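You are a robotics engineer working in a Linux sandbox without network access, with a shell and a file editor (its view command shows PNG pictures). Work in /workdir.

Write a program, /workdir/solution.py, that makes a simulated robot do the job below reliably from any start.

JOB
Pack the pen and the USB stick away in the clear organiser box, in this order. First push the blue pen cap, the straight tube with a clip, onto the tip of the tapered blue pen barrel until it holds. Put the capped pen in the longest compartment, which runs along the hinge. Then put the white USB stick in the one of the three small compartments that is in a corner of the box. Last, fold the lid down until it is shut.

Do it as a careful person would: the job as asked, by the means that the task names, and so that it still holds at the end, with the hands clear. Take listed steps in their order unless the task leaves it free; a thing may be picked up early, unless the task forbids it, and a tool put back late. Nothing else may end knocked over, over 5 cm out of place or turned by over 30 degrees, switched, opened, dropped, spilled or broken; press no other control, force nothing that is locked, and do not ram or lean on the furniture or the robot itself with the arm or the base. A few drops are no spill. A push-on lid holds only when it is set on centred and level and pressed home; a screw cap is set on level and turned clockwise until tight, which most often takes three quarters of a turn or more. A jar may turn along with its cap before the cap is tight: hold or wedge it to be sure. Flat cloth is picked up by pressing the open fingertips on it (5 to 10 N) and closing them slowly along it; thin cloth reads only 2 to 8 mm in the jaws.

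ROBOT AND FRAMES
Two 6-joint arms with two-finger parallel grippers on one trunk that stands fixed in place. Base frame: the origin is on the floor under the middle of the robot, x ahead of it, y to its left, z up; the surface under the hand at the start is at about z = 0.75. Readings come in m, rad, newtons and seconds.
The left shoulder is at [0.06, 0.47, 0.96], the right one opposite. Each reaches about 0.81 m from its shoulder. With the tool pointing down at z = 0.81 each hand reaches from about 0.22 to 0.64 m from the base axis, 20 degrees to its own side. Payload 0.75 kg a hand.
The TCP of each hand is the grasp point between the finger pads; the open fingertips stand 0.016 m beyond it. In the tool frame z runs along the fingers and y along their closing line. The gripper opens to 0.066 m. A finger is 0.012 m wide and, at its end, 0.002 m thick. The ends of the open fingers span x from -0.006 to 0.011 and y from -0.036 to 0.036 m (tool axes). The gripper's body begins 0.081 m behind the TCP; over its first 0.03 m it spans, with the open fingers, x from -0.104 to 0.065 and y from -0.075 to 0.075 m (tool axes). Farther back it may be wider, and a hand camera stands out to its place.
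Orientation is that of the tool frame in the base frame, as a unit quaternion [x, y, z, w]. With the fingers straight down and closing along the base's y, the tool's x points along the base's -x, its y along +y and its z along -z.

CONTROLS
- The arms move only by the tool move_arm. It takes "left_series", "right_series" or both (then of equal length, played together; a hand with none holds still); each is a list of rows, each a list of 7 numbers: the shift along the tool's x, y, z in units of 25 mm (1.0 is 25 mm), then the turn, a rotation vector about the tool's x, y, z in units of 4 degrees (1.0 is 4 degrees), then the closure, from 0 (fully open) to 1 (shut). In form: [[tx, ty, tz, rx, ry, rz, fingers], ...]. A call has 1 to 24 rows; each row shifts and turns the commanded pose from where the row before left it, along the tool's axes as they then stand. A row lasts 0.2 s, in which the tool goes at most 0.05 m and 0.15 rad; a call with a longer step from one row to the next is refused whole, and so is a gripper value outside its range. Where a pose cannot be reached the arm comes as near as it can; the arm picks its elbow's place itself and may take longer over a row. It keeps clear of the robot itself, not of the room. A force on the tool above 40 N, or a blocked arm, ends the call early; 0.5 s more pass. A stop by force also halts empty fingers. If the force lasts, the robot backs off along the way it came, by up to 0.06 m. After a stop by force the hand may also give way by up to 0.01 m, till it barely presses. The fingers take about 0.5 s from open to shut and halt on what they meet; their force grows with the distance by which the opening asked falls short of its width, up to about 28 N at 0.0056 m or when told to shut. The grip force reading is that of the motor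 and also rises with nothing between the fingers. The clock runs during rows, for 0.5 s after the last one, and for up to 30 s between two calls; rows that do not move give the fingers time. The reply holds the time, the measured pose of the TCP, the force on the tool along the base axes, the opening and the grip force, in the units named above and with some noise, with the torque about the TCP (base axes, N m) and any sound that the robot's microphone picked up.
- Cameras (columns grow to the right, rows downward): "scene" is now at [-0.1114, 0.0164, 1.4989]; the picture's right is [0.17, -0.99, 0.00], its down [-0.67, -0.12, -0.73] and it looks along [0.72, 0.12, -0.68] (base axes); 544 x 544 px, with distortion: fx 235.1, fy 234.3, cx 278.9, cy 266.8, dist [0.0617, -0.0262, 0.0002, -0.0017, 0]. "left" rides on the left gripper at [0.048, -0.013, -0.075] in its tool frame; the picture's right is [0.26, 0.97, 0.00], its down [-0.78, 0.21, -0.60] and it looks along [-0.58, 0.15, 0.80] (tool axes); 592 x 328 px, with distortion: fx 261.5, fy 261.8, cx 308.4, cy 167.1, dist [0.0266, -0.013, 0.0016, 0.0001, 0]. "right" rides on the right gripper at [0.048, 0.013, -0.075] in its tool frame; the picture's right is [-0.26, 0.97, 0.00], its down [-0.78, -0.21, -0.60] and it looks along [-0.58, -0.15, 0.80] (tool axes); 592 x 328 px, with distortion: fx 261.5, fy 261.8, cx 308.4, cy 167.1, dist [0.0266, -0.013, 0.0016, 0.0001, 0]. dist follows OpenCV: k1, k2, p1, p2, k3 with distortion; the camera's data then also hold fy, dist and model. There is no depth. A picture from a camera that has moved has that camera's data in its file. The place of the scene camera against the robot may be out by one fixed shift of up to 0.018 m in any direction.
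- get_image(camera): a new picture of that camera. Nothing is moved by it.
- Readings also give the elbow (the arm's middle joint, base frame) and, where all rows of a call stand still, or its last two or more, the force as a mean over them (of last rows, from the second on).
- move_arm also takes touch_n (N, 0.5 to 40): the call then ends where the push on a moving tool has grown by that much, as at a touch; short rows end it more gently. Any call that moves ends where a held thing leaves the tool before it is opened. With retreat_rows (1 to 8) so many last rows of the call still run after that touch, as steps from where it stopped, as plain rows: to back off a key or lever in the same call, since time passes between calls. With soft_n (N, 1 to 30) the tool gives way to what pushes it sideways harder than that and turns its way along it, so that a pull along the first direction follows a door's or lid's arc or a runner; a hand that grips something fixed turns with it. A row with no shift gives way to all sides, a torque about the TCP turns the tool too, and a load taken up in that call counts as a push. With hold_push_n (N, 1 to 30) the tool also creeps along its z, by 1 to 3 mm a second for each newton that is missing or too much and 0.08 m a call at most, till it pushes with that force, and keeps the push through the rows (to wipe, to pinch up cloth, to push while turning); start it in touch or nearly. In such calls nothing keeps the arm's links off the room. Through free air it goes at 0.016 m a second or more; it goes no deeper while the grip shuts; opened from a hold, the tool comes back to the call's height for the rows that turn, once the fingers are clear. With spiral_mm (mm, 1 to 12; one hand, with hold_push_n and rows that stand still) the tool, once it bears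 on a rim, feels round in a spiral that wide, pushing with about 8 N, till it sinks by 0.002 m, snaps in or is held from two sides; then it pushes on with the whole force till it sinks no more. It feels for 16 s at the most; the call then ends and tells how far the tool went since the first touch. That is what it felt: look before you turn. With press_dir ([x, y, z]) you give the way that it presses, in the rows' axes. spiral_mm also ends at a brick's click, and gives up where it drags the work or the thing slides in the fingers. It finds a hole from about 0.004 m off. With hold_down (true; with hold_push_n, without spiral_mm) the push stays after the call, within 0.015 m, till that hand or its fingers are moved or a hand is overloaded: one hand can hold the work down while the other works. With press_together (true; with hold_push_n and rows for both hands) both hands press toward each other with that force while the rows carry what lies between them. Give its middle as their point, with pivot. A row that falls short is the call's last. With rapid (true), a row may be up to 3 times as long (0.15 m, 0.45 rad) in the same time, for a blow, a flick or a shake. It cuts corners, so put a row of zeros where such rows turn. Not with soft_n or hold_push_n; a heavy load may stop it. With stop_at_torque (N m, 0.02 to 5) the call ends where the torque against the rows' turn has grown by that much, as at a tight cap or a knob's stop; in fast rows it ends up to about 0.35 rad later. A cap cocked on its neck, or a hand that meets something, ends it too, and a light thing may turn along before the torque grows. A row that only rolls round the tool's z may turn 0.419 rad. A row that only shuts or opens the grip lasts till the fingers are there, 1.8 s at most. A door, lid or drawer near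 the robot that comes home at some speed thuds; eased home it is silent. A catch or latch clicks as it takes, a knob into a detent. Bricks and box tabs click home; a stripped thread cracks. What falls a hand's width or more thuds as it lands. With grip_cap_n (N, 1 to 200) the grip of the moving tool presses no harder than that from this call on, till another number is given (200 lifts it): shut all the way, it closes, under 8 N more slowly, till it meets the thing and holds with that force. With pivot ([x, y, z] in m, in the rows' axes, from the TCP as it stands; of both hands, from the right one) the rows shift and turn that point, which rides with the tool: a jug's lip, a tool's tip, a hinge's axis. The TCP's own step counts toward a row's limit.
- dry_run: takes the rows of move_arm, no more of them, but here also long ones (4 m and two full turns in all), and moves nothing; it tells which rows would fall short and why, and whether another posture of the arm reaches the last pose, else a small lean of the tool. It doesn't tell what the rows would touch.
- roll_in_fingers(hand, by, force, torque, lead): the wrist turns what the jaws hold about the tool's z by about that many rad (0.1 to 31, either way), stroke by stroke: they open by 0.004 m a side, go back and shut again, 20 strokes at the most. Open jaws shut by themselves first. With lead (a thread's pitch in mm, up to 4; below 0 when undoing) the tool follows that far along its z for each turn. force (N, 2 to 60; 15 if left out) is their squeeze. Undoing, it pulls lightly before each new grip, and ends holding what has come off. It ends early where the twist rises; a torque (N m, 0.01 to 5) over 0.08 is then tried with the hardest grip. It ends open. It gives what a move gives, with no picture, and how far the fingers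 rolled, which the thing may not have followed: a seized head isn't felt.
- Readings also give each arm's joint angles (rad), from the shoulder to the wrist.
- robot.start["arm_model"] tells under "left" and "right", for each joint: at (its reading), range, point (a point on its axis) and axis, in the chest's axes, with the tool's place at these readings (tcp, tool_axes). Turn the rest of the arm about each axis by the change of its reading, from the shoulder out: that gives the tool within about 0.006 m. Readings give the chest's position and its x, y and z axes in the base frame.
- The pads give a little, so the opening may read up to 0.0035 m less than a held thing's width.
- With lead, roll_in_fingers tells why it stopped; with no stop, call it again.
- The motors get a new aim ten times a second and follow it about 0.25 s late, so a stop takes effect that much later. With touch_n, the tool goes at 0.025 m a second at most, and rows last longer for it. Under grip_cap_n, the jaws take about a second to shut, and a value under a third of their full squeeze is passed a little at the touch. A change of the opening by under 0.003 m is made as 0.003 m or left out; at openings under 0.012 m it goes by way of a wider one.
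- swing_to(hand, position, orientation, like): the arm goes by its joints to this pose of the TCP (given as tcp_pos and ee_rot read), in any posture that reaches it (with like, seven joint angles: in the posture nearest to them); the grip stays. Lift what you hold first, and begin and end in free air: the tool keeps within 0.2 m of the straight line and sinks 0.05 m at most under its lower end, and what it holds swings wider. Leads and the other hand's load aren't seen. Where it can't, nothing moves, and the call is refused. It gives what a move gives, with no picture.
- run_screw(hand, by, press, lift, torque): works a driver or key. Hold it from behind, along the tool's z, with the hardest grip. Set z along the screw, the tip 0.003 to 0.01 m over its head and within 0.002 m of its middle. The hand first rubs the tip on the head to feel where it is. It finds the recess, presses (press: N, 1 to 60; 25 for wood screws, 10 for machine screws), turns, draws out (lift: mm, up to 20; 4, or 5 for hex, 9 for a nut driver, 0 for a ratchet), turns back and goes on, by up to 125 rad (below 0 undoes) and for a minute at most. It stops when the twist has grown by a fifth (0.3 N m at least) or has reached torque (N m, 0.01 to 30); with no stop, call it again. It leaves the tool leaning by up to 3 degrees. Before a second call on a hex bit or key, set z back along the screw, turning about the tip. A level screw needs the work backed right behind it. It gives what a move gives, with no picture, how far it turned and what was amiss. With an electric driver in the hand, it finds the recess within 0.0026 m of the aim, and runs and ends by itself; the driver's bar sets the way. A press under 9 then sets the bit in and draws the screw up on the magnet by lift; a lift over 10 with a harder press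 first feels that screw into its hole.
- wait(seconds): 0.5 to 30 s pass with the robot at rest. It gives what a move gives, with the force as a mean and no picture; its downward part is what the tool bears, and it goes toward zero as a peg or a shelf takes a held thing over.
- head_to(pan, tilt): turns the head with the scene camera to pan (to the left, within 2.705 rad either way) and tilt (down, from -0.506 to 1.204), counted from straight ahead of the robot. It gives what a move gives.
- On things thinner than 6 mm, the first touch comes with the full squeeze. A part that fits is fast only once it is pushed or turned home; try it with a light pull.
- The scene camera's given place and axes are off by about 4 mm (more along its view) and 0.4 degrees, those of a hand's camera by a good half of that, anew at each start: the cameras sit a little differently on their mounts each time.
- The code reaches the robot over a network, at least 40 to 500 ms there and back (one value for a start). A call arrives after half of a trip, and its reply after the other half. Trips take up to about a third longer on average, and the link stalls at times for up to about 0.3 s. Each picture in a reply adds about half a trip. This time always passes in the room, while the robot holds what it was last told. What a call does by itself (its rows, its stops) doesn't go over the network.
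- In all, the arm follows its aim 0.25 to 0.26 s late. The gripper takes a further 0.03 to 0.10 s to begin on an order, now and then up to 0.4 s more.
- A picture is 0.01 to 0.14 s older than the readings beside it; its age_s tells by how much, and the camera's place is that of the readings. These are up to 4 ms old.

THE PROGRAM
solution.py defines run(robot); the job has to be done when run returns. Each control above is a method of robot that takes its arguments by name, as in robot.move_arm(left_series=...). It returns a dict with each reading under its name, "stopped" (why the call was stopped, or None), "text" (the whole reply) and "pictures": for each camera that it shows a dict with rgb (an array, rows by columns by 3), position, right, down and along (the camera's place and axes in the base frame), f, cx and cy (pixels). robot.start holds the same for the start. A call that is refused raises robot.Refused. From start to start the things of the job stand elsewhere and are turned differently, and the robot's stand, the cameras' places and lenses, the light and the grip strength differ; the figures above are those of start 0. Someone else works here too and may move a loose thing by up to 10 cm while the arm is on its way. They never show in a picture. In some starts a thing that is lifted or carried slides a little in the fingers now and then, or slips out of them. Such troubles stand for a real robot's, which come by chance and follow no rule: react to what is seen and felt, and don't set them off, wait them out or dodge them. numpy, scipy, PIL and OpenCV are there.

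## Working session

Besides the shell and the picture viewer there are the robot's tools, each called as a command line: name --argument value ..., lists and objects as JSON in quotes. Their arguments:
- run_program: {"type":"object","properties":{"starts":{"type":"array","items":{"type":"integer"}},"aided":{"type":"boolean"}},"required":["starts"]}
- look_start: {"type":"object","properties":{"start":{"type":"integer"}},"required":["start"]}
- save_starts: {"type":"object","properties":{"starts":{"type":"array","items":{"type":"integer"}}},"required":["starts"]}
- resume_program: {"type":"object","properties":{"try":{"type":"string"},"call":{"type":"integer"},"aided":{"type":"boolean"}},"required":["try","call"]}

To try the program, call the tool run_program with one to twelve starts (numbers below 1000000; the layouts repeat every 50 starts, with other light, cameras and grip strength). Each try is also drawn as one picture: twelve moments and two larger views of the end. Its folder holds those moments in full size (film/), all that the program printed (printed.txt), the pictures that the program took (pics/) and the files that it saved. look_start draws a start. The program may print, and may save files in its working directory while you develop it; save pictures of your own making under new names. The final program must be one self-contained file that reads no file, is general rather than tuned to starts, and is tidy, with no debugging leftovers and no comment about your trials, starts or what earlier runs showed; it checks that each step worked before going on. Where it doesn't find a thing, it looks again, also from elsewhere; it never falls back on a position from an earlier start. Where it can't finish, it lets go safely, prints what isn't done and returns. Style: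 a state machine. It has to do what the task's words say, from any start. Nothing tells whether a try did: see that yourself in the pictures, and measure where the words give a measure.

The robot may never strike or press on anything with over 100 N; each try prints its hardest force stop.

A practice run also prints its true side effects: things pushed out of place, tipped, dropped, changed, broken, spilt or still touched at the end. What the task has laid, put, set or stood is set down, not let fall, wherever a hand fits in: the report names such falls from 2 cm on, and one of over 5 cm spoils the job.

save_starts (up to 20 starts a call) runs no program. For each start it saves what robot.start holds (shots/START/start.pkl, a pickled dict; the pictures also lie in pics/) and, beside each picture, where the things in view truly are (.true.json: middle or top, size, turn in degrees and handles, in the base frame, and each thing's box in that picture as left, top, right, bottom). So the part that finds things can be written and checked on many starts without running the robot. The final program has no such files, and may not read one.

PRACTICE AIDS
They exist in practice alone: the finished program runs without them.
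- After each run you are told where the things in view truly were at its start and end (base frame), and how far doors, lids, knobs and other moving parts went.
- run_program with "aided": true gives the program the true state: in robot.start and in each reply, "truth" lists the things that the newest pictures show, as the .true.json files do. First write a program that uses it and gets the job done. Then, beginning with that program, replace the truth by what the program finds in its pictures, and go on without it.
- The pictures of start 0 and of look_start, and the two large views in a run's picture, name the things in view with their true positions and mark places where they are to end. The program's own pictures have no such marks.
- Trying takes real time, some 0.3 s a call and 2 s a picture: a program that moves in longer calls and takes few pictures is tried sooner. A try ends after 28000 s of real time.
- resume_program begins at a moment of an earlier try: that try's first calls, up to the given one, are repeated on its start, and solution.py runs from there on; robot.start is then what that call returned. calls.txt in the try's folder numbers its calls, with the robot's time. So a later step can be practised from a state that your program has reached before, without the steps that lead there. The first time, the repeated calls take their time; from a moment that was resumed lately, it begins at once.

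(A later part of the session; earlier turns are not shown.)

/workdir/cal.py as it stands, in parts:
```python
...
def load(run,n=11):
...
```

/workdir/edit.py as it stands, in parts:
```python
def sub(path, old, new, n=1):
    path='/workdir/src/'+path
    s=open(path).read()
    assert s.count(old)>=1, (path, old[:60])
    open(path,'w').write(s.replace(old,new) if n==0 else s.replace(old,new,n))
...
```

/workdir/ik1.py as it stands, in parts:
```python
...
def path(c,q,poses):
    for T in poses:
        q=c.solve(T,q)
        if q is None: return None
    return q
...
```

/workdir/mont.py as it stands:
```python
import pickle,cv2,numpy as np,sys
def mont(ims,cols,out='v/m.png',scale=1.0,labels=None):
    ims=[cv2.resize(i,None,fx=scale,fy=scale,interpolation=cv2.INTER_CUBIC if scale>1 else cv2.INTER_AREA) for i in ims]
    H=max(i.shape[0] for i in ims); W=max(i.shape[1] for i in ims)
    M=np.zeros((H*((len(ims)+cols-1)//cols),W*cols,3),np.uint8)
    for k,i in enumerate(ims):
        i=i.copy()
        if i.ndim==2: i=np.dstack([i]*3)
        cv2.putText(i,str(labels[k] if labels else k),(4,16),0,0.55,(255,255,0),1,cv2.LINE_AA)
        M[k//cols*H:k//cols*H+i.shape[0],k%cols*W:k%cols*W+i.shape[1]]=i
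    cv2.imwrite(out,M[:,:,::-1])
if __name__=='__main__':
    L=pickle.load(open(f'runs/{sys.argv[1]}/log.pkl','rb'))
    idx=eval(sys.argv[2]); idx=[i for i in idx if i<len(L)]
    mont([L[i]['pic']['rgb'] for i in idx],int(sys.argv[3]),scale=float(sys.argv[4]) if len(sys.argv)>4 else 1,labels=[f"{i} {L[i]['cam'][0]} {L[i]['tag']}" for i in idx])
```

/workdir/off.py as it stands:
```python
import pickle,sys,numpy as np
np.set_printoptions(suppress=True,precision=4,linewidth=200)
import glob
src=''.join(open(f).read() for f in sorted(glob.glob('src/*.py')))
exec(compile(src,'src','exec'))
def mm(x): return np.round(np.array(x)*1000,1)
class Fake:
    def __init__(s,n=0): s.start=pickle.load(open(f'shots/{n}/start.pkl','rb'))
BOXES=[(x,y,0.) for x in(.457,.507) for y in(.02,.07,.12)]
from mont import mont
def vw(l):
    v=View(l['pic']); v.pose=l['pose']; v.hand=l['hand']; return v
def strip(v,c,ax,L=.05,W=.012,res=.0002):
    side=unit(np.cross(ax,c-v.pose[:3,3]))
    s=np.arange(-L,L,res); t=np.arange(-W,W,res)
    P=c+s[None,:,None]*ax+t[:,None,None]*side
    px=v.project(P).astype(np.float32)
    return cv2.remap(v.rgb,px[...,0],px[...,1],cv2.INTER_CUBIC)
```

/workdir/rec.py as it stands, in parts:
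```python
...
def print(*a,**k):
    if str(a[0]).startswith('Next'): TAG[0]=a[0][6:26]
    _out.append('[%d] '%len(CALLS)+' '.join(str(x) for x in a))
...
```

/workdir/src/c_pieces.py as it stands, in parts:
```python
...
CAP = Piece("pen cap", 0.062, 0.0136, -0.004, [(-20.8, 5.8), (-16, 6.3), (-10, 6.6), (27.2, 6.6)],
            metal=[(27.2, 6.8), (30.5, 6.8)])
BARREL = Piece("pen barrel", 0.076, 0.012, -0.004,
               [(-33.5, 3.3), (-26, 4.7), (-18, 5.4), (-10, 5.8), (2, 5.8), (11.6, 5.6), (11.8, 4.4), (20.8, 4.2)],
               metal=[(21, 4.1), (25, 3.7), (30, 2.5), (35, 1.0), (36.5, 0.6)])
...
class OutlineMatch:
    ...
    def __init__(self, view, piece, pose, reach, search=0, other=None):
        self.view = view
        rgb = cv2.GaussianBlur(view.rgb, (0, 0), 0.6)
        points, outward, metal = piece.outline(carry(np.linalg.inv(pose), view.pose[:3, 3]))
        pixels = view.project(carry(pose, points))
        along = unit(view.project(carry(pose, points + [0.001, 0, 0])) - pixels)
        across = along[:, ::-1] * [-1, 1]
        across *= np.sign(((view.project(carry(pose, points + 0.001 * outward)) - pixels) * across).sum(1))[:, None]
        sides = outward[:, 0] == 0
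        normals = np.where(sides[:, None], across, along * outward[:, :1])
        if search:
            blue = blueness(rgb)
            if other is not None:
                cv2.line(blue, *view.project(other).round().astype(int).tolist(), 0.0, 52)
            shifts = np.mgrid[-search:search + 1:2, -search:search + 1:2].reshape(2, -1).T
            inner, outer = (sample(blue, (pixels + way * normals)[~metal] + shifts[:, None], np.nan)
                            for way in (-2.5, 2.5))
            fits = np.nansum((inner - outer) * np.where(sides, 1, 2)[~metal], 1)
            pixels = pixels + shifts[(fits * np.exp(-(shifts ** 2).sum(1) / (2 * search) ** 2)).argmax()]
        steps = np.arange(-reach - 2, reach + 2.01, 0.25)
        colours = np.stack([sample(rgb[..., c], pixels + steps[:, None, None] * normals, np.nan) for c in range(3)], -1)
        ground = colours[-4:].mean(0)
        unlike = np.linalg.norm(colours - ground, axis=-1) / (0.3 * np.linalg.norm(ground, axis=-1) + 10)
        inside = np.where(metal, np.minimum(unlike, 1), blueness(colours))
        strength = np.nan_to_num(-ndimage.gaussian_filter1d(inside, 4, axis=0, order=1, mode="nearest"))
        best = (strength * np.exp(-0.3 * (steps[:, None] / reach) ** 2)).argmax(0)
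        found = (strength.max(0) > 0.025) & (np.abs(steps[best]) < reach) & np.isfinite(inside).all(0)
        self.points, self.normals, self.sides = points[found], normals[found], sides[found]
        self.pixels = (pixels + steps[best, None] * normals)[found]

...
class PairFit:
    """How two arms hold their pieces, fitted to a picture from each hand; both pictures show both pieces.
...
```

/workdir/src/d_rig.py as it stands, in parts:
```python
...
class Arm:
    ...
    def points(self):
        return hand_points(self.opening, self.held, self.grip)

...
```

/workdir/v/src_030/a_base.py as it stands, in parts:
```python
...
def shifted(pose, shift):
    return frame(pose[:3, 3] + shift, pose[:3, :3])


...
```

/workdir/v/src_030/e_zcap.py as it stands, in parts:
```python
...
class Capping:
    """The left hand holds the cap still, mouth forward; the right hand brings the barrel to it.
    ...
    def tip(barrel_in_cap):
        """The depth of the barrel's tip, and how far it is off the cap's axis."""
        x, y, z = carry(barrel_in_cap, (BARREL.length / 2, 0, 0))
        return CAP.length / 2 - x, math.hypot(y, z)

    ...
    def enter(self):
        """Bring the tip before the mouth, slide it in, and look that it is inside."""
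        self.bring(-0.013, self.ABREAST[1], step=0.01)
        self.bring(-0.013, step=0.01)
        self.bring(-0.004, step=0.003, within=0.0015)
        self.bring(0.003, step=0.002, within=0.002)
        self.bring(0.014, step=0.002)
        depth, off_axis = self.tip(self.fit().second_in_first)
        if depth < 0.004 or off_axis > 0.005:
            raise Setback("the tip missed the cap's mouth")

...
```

```bash
cd /workdir; cat > y5.py <<'E'
from off import *
import os,types
from multiprocessing import Pool
def mk(l,piece):
    v=vw(l); v.arm=types.SimpleNamespace(held=piece,grip=l['held'][piece.name][1]); return v
def work(d):
    try: L=pickle.load(open(d+'/log.pkl','rb'))
    except Exception: return []
    out=[]; offset=np.zeros(3)
    for a,b in zip(L,L[1:]):
        if a['cam']=='left' and b['cam']=='right' and b['call']==a['call']+1 and len(a.get('held',{}))==2 and 'pen cap' in a['held']:
            views=[mk(a,CAP),mk(b,BARREL)]
            rel=np.linalg.inv(views[0].hand@views[0].arm.grip)@shifted(views[1].hand@views[1].arm.grip,offset)
            dep,off=Capping.tip(rel)
            f=PairFit(views,offset)
            if off>0.013: offset=f.offset
            else:
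                out.append(dict(run=d,call=a['call'],a=a,b=b,offset=offset,read=(dep,off),fit=Capping.tip(f.second_in_first),sup=f.supports,doff=f.offset-offset)); offset=np.zeros(3)
    return out
if __name__=='__main__':
    D=[d for d in sorted(glob.glob('runs/0[234]*')) if d>='runs/022' and os.path.exists(d+'/log.pkl')]
    R=sum(Pool(8).map(work,D),[])
    pickle.dump(R,open('/tmp/enter.pkl','wb'))
    for r in R: print(r['run'][5:],r['call'],mm(r['read']),mm(r['fit']),list(r['sup'].values()),mm(r['doff']),mm(r['a']['held']['pen cap'][1][:3,3]))
E
nproc; time OMP_NUM_THREADS=1 python3 y5.py
```

```text
2
025_start0 71 [14.9  0.3] [14.7  0.7] [52, 66, 19, 26] [ 1.1  2.9 -1.2] [ 1.7  0.1 11. ]
025_start1 70 [11.1  1. ] [11.4  0.9] [54, 69, 23, 14] [ 0.1  1.4 -0.1] [ 3.   0.4 10.2]
025_start2 69 [12.9  1.7] [12.6  2.1] [52, 64, 27, 24] [-0.2 -0.3  0.1] [2.7 0.1 8.9]
025_start22 68 [14.6  0.8] [13.9  2.5] [54, 47, 24, 20] [-1.1 -3.7  1.2] [2.6 0.3 9.4]
025_start23 70 [12.7  1. ] [12.6  1.1] [50, 68, 28, 18] [ 0.1  0.3 -0.2] [2.8 0.2 9.7]
025_start24 74 [13.2  0.5] [12.7  1.6] [49, 70, 26, 23] [0.6 1.5 0.2] [ 0.2  0.4 10. ]
025_start25 69 [13.8  1.1] [13.3  1.1] [53, 71, 31, 27] [ 0.9  1.9 -0.3] [ 1.3  0.2 10.1]
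025_start26 71 [13.1  1.2] [12.9  1.8] [52, 69, 26, 16] [0.4 1.  0. ] [3.9 0.1 9.6]
025_start27 70 [10.7  0.8] [10.6  2.5] [50, 73, 30, 17] [ 0.   1.4 -1. ] [4.1 0.2 9.9]
025_start28 74 [13.9  0.8] [13.9  1. ] [54, 49, 32, 17] [-0.3 -0.8  0.9] [2.1 0.2 9.1]
025_start29 69 [14.9  0.9] [14.6  0.6] [49, 70, 26, 25] [-0.4 -1.5  0.5] [ 3.9 -0.   8.7]
026_start53 69 [13.3  1.2] [13.1  1.9] [51, 72, 28, 15] [-0.6 -1.5  0.5] [6.2 0.1 9.1]
026_start54 72 [12.2  0.2] [12.1  0.7] [54, 63, 22, 13] [ 0.   0.5 -0.1] [3.4 0.2 9.8]
026_start55 69 [12.4  1.1] [12.1  2.1] [49, 63, 22, 20] [0.1 0.8 0.4] [ 3.8 -0.  10.8]
026_start56 69 [12.4  0.8] [11.8  0.5] [53, 63, 25, 18] [ 0.9  1.2 -0.5] [3.4 0.3 9.6]
026_start58 69 [12.7  0.7] [12.8  0.9] [57, 65, 28, 9] [ 0.   0.8 -1.2] [ 5.9  0.2 10.2]
026_start59 71 [14.9  0.6] [14.9  0.7] [54, 61, 20, 17] [ 0.4  2.  -0.4] [ 2.3  0.6 10.6]
026_start60 69 [15.   0.8] [14.8  1.4] [55, 54, 26, 23] [ 0.9  1.7 -0.3] [ 2.8  0.1 10.2]
026_start61 69 [12.4  0.6] [12.1  1.7] [58, 53, 23, 23] [0.3 1.5 0.7] [ 1.9  0.5 10.1]
026_start62 73 [14.5  1.2] [13.8  1.6] [50, 64, 32, 22] [0.9 1.1 0.1] [1.5 0.4 9.9]
026_start63 72 [12.3  1.3] [11.8  2.2] [56, 74, 28, 19] [0.3 0.4 0.3] [ 3.8  0.2 11.8]
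026_start64 72 [14.2  0.7] [13.7  1.9] [49, 71, 24, 22] [0.1 0.  0.2] [ 1.4  0.7 10.1]
026_start65 70 [12.4  1.2] [12.2  1.1] [55, 64, 22, 22] [ 0.9  3.  -1.1] [ 2.2  0.3 10.3]
027_start57 67 [12.9  1.5] [12.9  0.5] [52, 82, 25, 20] [-0.4  0.1  0.1] [2.3 0.3 9.3]
027_start66 67 [14.2  0.7] [13.9  0.8] [56, 51, 26, 16] [ 0.5  1.3 -0.4] [2.2 0.3 9.4]
027_start67 70 [13.6  0.2] [13.6  0.9] [49, 62, 29, 24] [ 0.2  2.  -0.5] [2.8 0.2 9.8]
027_start68 75 [14.7  1.4] [14.4  2. ] [53, 65, 31, 20] [-0.3 -1.  -0.1] [1.3 0.5 9.9]
027_start69 67 [10.8  0.5] [10.2  3.1] [50, 70, 21, 21] [-0.7 -1.2  0. ] [ 2.6  0.4 10.7]
027_start70 70 [13.8  1.6] [13.6  1.1] [51, 69, 24, 15] [-0.2 -0.4  0.1] [3.8 0.3 9.1]
027_start71 66 [15.   0.5] [14.6  0.8] [50, 54, 26, 22] [-0.6 -2.2  0.3] [ 1.4  0.2 10. ]
027_start72 70 [13.3  1. ] [13.1  1.1] [47, 68, 22, 18] [ 0.8  2.4 -1.4] [1.5 0.2 9.8]
027_start73 71 [14.6  0.8] [14.2  0.8] [55, 68, 26, 22] [ 0.6  2.  -1.8] [ 0.8  0.5 10.2]
027_start74 66 [10.   1.2] [9.6 2. ] [51, 75, 21, 20] [0.9 2.9 0.1] [ 1.6  0.3 10.2]
027_start75 71 [12.   1.8] [11.3  2.3] [50, 72, 18, 15] [ 0.8  1.5 -0.4] [3.2 0.2 9.4]
027_start76 66 [15.3  0.9] [15.2  0.8] [59, 73, 29, 27] [ 0.1  0.4 -0.8] [1.8 0.2 9.8]
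028_start10 117 [14.8  1.2] [14.9  0.8] [56, 55, 22, 25] [-0.2  0.5 -0.1] [2.3 0.3 9.3]
028_start27 109 [12.7  1. ] [12.5  1.7] [45, 69, 29, 16] [ 0.5  2.1 -0.6] [4.3 0.1 8.8]
028_start3 109 [13.1  1.1] [12.5  1. ] [50, 65, 25, 21] [ 0.  -0.6  0.3] [3.3 0.4 9.3]
028_start6 114 [11.9  1.2] [11.   2.1] [58, 65, 21, 21] [ 0.4  0.  -0.3] [3.8 0.3 9.7]
028_start6 134 [11.4  1.4] [10.5  1.3] [60, 70, 21, 21] [ 0.4 -0.  -0.5] [3.7 0.4 9.8]
028_start6 209 [12.1  1.6] [11.3  1.9] [62, 69, 24, 18] [ 0.8  1.  -0.4] [4.3 0.2 8.8]
028_start6 232 [12.3  1.6] [11.3  1.6] [61, 60, 23, 19] [ 0.1 -0.7 -1.2] [4.6 0.2 8.2]
028_start6 300 [11.8  1.3] [10.9  1.4] [59, 70, 22, 19] [ 0.5  0.  -0.7] [ 4.5  0.2 10.5]
028_start6 323 [12.   1.7] [11.3  0.6] [58, 67, 21, 21] [ 0.2  0.  -1. ] [ 4.6  0.3 10.5]
029_start10 67 [13.7  1. ] [12.9  0.9] [56, 57, 20, 16] [-0.1 -0.6 -0.5] [4.6 0.2 9.7]
029_start3 70 [13.9  0.8] [13.5  1.2] [47, 61, 24, 22] [ 0.2  0.2 -0.8] [2.5 0.4 9.4]
033_start48213 68 [13.7  1.2] [13.5  1.2] [51, 63, 29, 22] [ 0.1  0.5 -0. ] [4.2 0.  9. ]
033_start813339 73 [15.2  0.5] [14.6  1.2] [58, 53, 27, 19] [ 0.2 -0.6  0.4] [4.3 0.2 9. ]
037_start19 67 [15.4  0.1] [15.4  0.2] [50, 54, 28, 22] [0.7 2.  0.4] [1.6 0.3 9.6]
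037_start38 71 [12.7  1.7] [12.5  1.8] [47, 62, 18, 23] [ 0.6  1.8 -0.5] [2.6 0.4 9.7]
037_start45 70 [12.9  1.4] [12.7  2.2] [50, 65, 24, 12] [-0.6 -1.1  0.8] [ 6.1 -0.  11.1]
037_start48213 66 [12.4  0.8] [12.4  1.3] [47, 71, 28, 25] [ 0.3  1.4 -0. ] [3.4 0.2 9.5]
037_start7 70 [13.2  1.4] [13.1  1.4] [53, 61, 28, 22] [-0.6 -0.9  1. ] [3.6 0.2 9.2]
037_start813339 79 [15.   1.2] [15.4  2.2] [55, 59, 27, 24] [-1.7 -3.4  3.9] [ 2.1  0.5 10.2]
040_start265397 67 [11.2  1.2] [10.7  1.2] [52, 67, 22, 11] [ 0.8  1.1 -0.5] [4.3 0.2 9.5]
044_start14 213 [11.5  1.9] [11.3  2.2] [51, 63, 21, 18] [-0.   0.4  0.3] [3.6 0.2 9.4]
044_start265397 203 [10.7  2.3] [10.1  5.9] [48, 65, 22, 5] [ 0.7  3.5 -2.6] [ 6.   0.2 10.1]
044_start265397 225 [11.7  1.8] [10.5  6.1] [46, 67, 22, 7] [ 1.   3.5 -2.8] [6.1 0.2 9.7]
044_start265397 295 [11.7  2. ] [10.9  2.7] [50, 67, 25, 13] [ 0.1 -0.6  0.4] [ 4.9  0.2 10. ]
044_start27 231 [11.9  0.8] [11.6  2.1] [45, 73, 29, 12] [ 0.4  2.  -0.7] [4.9 0.1 9.5]
044_start3 221 [15.2  0.1] [14.7  0.6] [46, 63, 27, 26] [ 0.8  1.4 -0.4] [ 2.8  0.2 10.7]
044_start38 198 [14.2  1. ] [14.6  1.1] [46, 51, 24, 23] [-0.1  2.2 -1.8] [ 2.9 -0.3 10.2]
044_start45 228 [12.7  1.7] [12.6  2.2] [47, 69, 27, 15] [-0.3 -0.2  0.3] [ 4.6  0.  10.5]
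real	0m17.106s
user	0m30.493s
sys	0m2.411s
```

```bash
cd /workdir; cat > y6.py <<'E'
from off import *
from y5 import mk
R=pickle.load(open('/tmp/enter.pkl','rb'))
ims=[];lab=[]
for r in R:
    if list(r['sup'].values())[3]>15: continue
    views=[mk(r['a'],CAP),mk(r['b'],BARREL)]
    f=PairFit(views,r['offset']); m=f.matches[1,0]
    print(r['run'][5:],r['call'],mm(r['read']),mm(Capping.tip(f.second_in_first)),list(f.supports.values()),len(m.points),(m.points[:,0]<0.021).sum(),mm(f.offset-r['offset']))
    im=cv2.resize(np.clip(views[0].rgb[:110,240:420]*1.6,0,255).astype(np.uint8),None,fx=2.5,fy=2.5,interpolation=cv2.INTER_CUBIC)
    for p in m.pixels: cv2.circle(im,tuple(((p-[240,0]+0.5)*2.5).astype(int).tolist()),2,(255,255,0),-1)
    ims.append(im); lab.append(r['run'][5:])
mont(ims,4,labels=lab)
E
python3 y6.py
```

```text
025_start1 70 [11.1  1. ] [11.4  0.9] [54, 69, 23, 14] 18 10 [ 0.1  1.4 -0.1]
026_start53 69 [13.3  1.2] [13.1  1.9] [51, 72, 28, 15] 22 9 [-0.6 -1.5  0.5]
026_start54 72 [12.2  0.2] [12.1  0.7] [54, 63, 22, 13] 18 10 [ 0.   0.5 -0.1]
026_start58 69 [12.7  0.7] [12.8  0.9] [57, 65, 28, 9] 16 3 [ 0.   0.8 -1.2]
027_start70 70 [13.8  1.6] [13.6  1.1] [51, 69, 24, 15] 21 10 [-0.2 -0.4  0.1]
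027_start75 71 [12.   1.8] [11.3  2.3] [50, 72, 18, 15] 21 5 [ 0.8  1.5 -0.4]
037_start45 70 [12.9  1.4] [12.7  2.2] [50, 65, 24, 12] 23 10 [-0.6 -1.1  0.8]
040_start265397 67 [11.2  1.2] [10.7  1.2] [52, 67, 22, 11] 14 0 [ 0.8  1.1 -0.5]
044_start265397 203 [10.7  2.3] [10.1  5.9] [48, 65, 22, 5] 7 0 [ 0.7  3.5 -2.6]
044_start265397 225 [11.7  1.8] [10.5  6.1] [46, 67, 22, 7] 10 0 [ 1.   3.5 -2.8]
044_start265397 295 [11.7  2. ] [10.9  2.7] [50, 67, 25, 13] 17 0 [ 0.1 -0.6  0.4]
044_start27 231 [11.9  0.8] [11.6  2.1] [45, 73, 29, 12] 18 8 [ 0.4  2.  -0.7]
044_start45 228 [12.7  1.7] [12.6  2.2] [47, 69, 27, 15] 20 12 [-0.3 -0.2  0.3]
```

View /workdir/v/m.png

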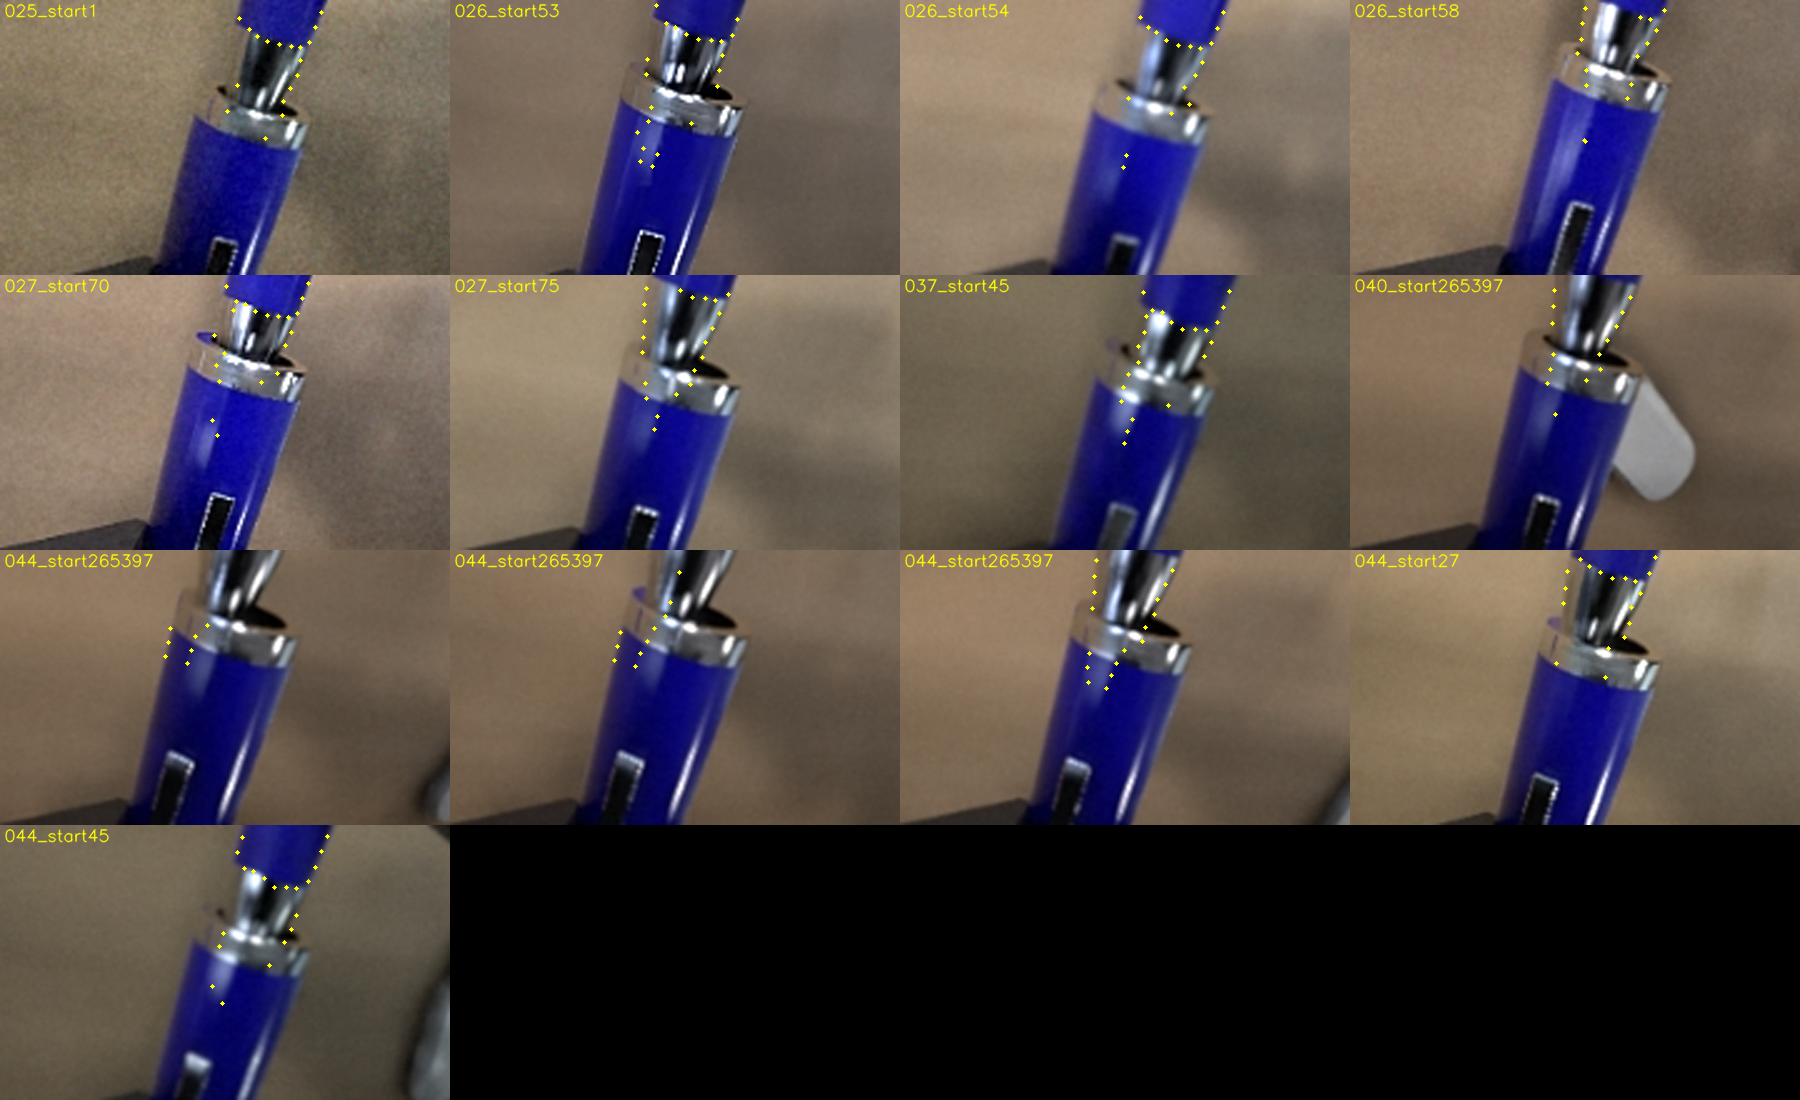

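```bash
cd /workdir; python3 - <<'E'
from edit import *
sub('c_pieces.py','''        self.points, self.normals, self.sides = points[found]''','''        found &= found[~metal].sum() >= 3  # with no blue in view, the metal can't be told from other edges
        self.points, self.normals, self.sides = points[found]''')
sub('e_zcap.py','off_axis > 0.005','off_axis > 0.006')
E
OMP_NUM_THREADS=1 python3 y5.py > /tmp/y5.txt; python3 - <<'E'
import pickle,numpy as np
R=pickle.load(open('/tmp/enter.pkl','rb'))
f=np.array([r['fit'] for r in R])*1000
print(len(R),np.sort(f[:,0])[:4],np.sort(f[:,1])[-6:])
E
grep "265397\|start58" /tmp/y5.txt
```

```text
63 [ 9.55773007 10.19119475 10.51510746 10.55494977] [2.23283567 2.25748099 2.4948216  2.50753188 2.91487608 3.08313   ]
026_start58 69 [12.7  0.7] [12.1  2.9] [57, 64, 28, 0] [-0.1  0.2 -0.5] [ 5.9  0.2 10.2]
040_start265397 67 [11.2  1.2] [10.7  0.7] [52, 66, 21, 0] [ 0.6  0.4 -0.1] [4.3 0.2 9.5]
044_start265397 203 [10.7  2.3] [11.6  0.8] [48, 66, 23, 0] [-0.1  0.5 -0.2] [ 6.   0.2 10.1]
044_start265397 225 [11.7  1.8] [11.5  1.6] [45, 64, 23, 0] [ 0.2  0.4 -0.3] [6.1 0.2 9.7]
044_start265397 295 [11.7  2. ] [11.2  1.9] [50, 64, 24, 0] [ 0.3  0.4 -0.2] [ 4.9  0.2 10. ]
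```

```bash
cd /workdir; cat src/*.py > solution.py; python3 -m py_compile solution.py; wc -l solution.py; awk 'length>120' solution.py | wc -l; grep -n -i "DBG\|truth\|pickle\|open(" solution.py; python3 -m pyflakes solution.py 2>&1 | head; cp solution.py v/final_045.py; rm -rf v/src_045; cp -r src v/src_045; diff v/final_038.py solution.py
```

```text
1668 solution.py
0
python3.13: No module named pyflakes
189a190
> STAND_FRONT, STAND_TOP = 0.165, 0.83  # of the robot's own stand, in the base frame
339c340
<         stand = block(np.eye(4), (-0.4, -0.7, 0.0), (0.165, 0.7, 0.83))
---
>         stand = block(np.eye(4), (-0.4, -0.7, 0.0), (STAND_FRONT, 0.7, STAND_TOP))
561a563
>         found &= found[~metal].sum() >= 3  # with no blue in view, the metal can't be told from other edges
650a653
>         self.blocked = []  # poses that the hand did not get down to
770c773
<             return self.take(self.robot.move_arm(**{arm.name + "_series": rows[arm] for arm in rows}))
---
>             reply = self.robot.move_arm(**{arm.name + "_series": rows[arm] for arm in rows})
772a776,778
>         for arm in rows:
>             arm.aim_known &= f"{arm.name} hand out of reach" not in reply["text"]
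>         return self.take(reply)
948a955,963
> def berth(hand):
>     """The hand's distance from the stand as the robot's controller reckons it, with the fingers wide open.
> 
>     Nearer than about 0.01 it won't go.
>     """
>     beyond = carry(hand, hand_points(FULL_OPENING))[:, ::2] - (STAND_FRONT, STAND_TOP)
>     return np.linalg.norm(np.maximum(beyond, 0), axis=1).min()
> 
> 
978,981c993,998
<         tight = max(0.0, 0.012 - room.clearance(carry(hand, points)))
<         if room.clearance(carry(above, hand_points(FULL_OPENING))) > 0.004:
<             cost = 2 * abs(roll) + abs(pitch) + 0.3 * pitch + 3000 * tight
<             options.append((cost, [above, backed(hand, 0.025), hand]))
---
>         poses = [above, backed(hand, 0.025), hand]
>         from_stand = min(map(berth, poses))
>         if from_stand > 0.004 and room.clearance(carry(above, hand_points(FULL_OPENING))) > 0.004:
>             tight = max(0.0, 0.012 - room.clearance(carry(hand, points))) + max(0.0, 0.018 - from_stand)
>             failures = sum(rows_for(hand, pose, 0.012, 0.2) < 1 for pose in arm.blocked)
>             options.append((2 * abs(roll) + abs(pitch) + 0.3 * pitch + 3000 * tight + 50 * failures, poses))
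1141c1158
<         if depth < 0.004 or off_axis > 0.005:
---
>         if depth < 0.004 or off_axis > 0.006:
1486c1503,1504
<             raise Setback("the fingertips came down on something")
---
>             arm.blocked.append(on)
>             raise Setback("the fingertips did not get down to the table")
1516,1517c1534,1536
<             options.append((abs(y - (0.12 if piece is CAP else -0.03)) + 10 * crowded + abs(turned) / 300,
<                             [backed(hand, 0.05), hand]))
---
>             cost = abs(y - (0.12 if piece is CAP else -0.03)) + 10 * crowded + abs(turned) / 300
>             if berth(hand) > 0.012:
>                 options.append((cost, [backed(hand, 0.05), hand]))
```

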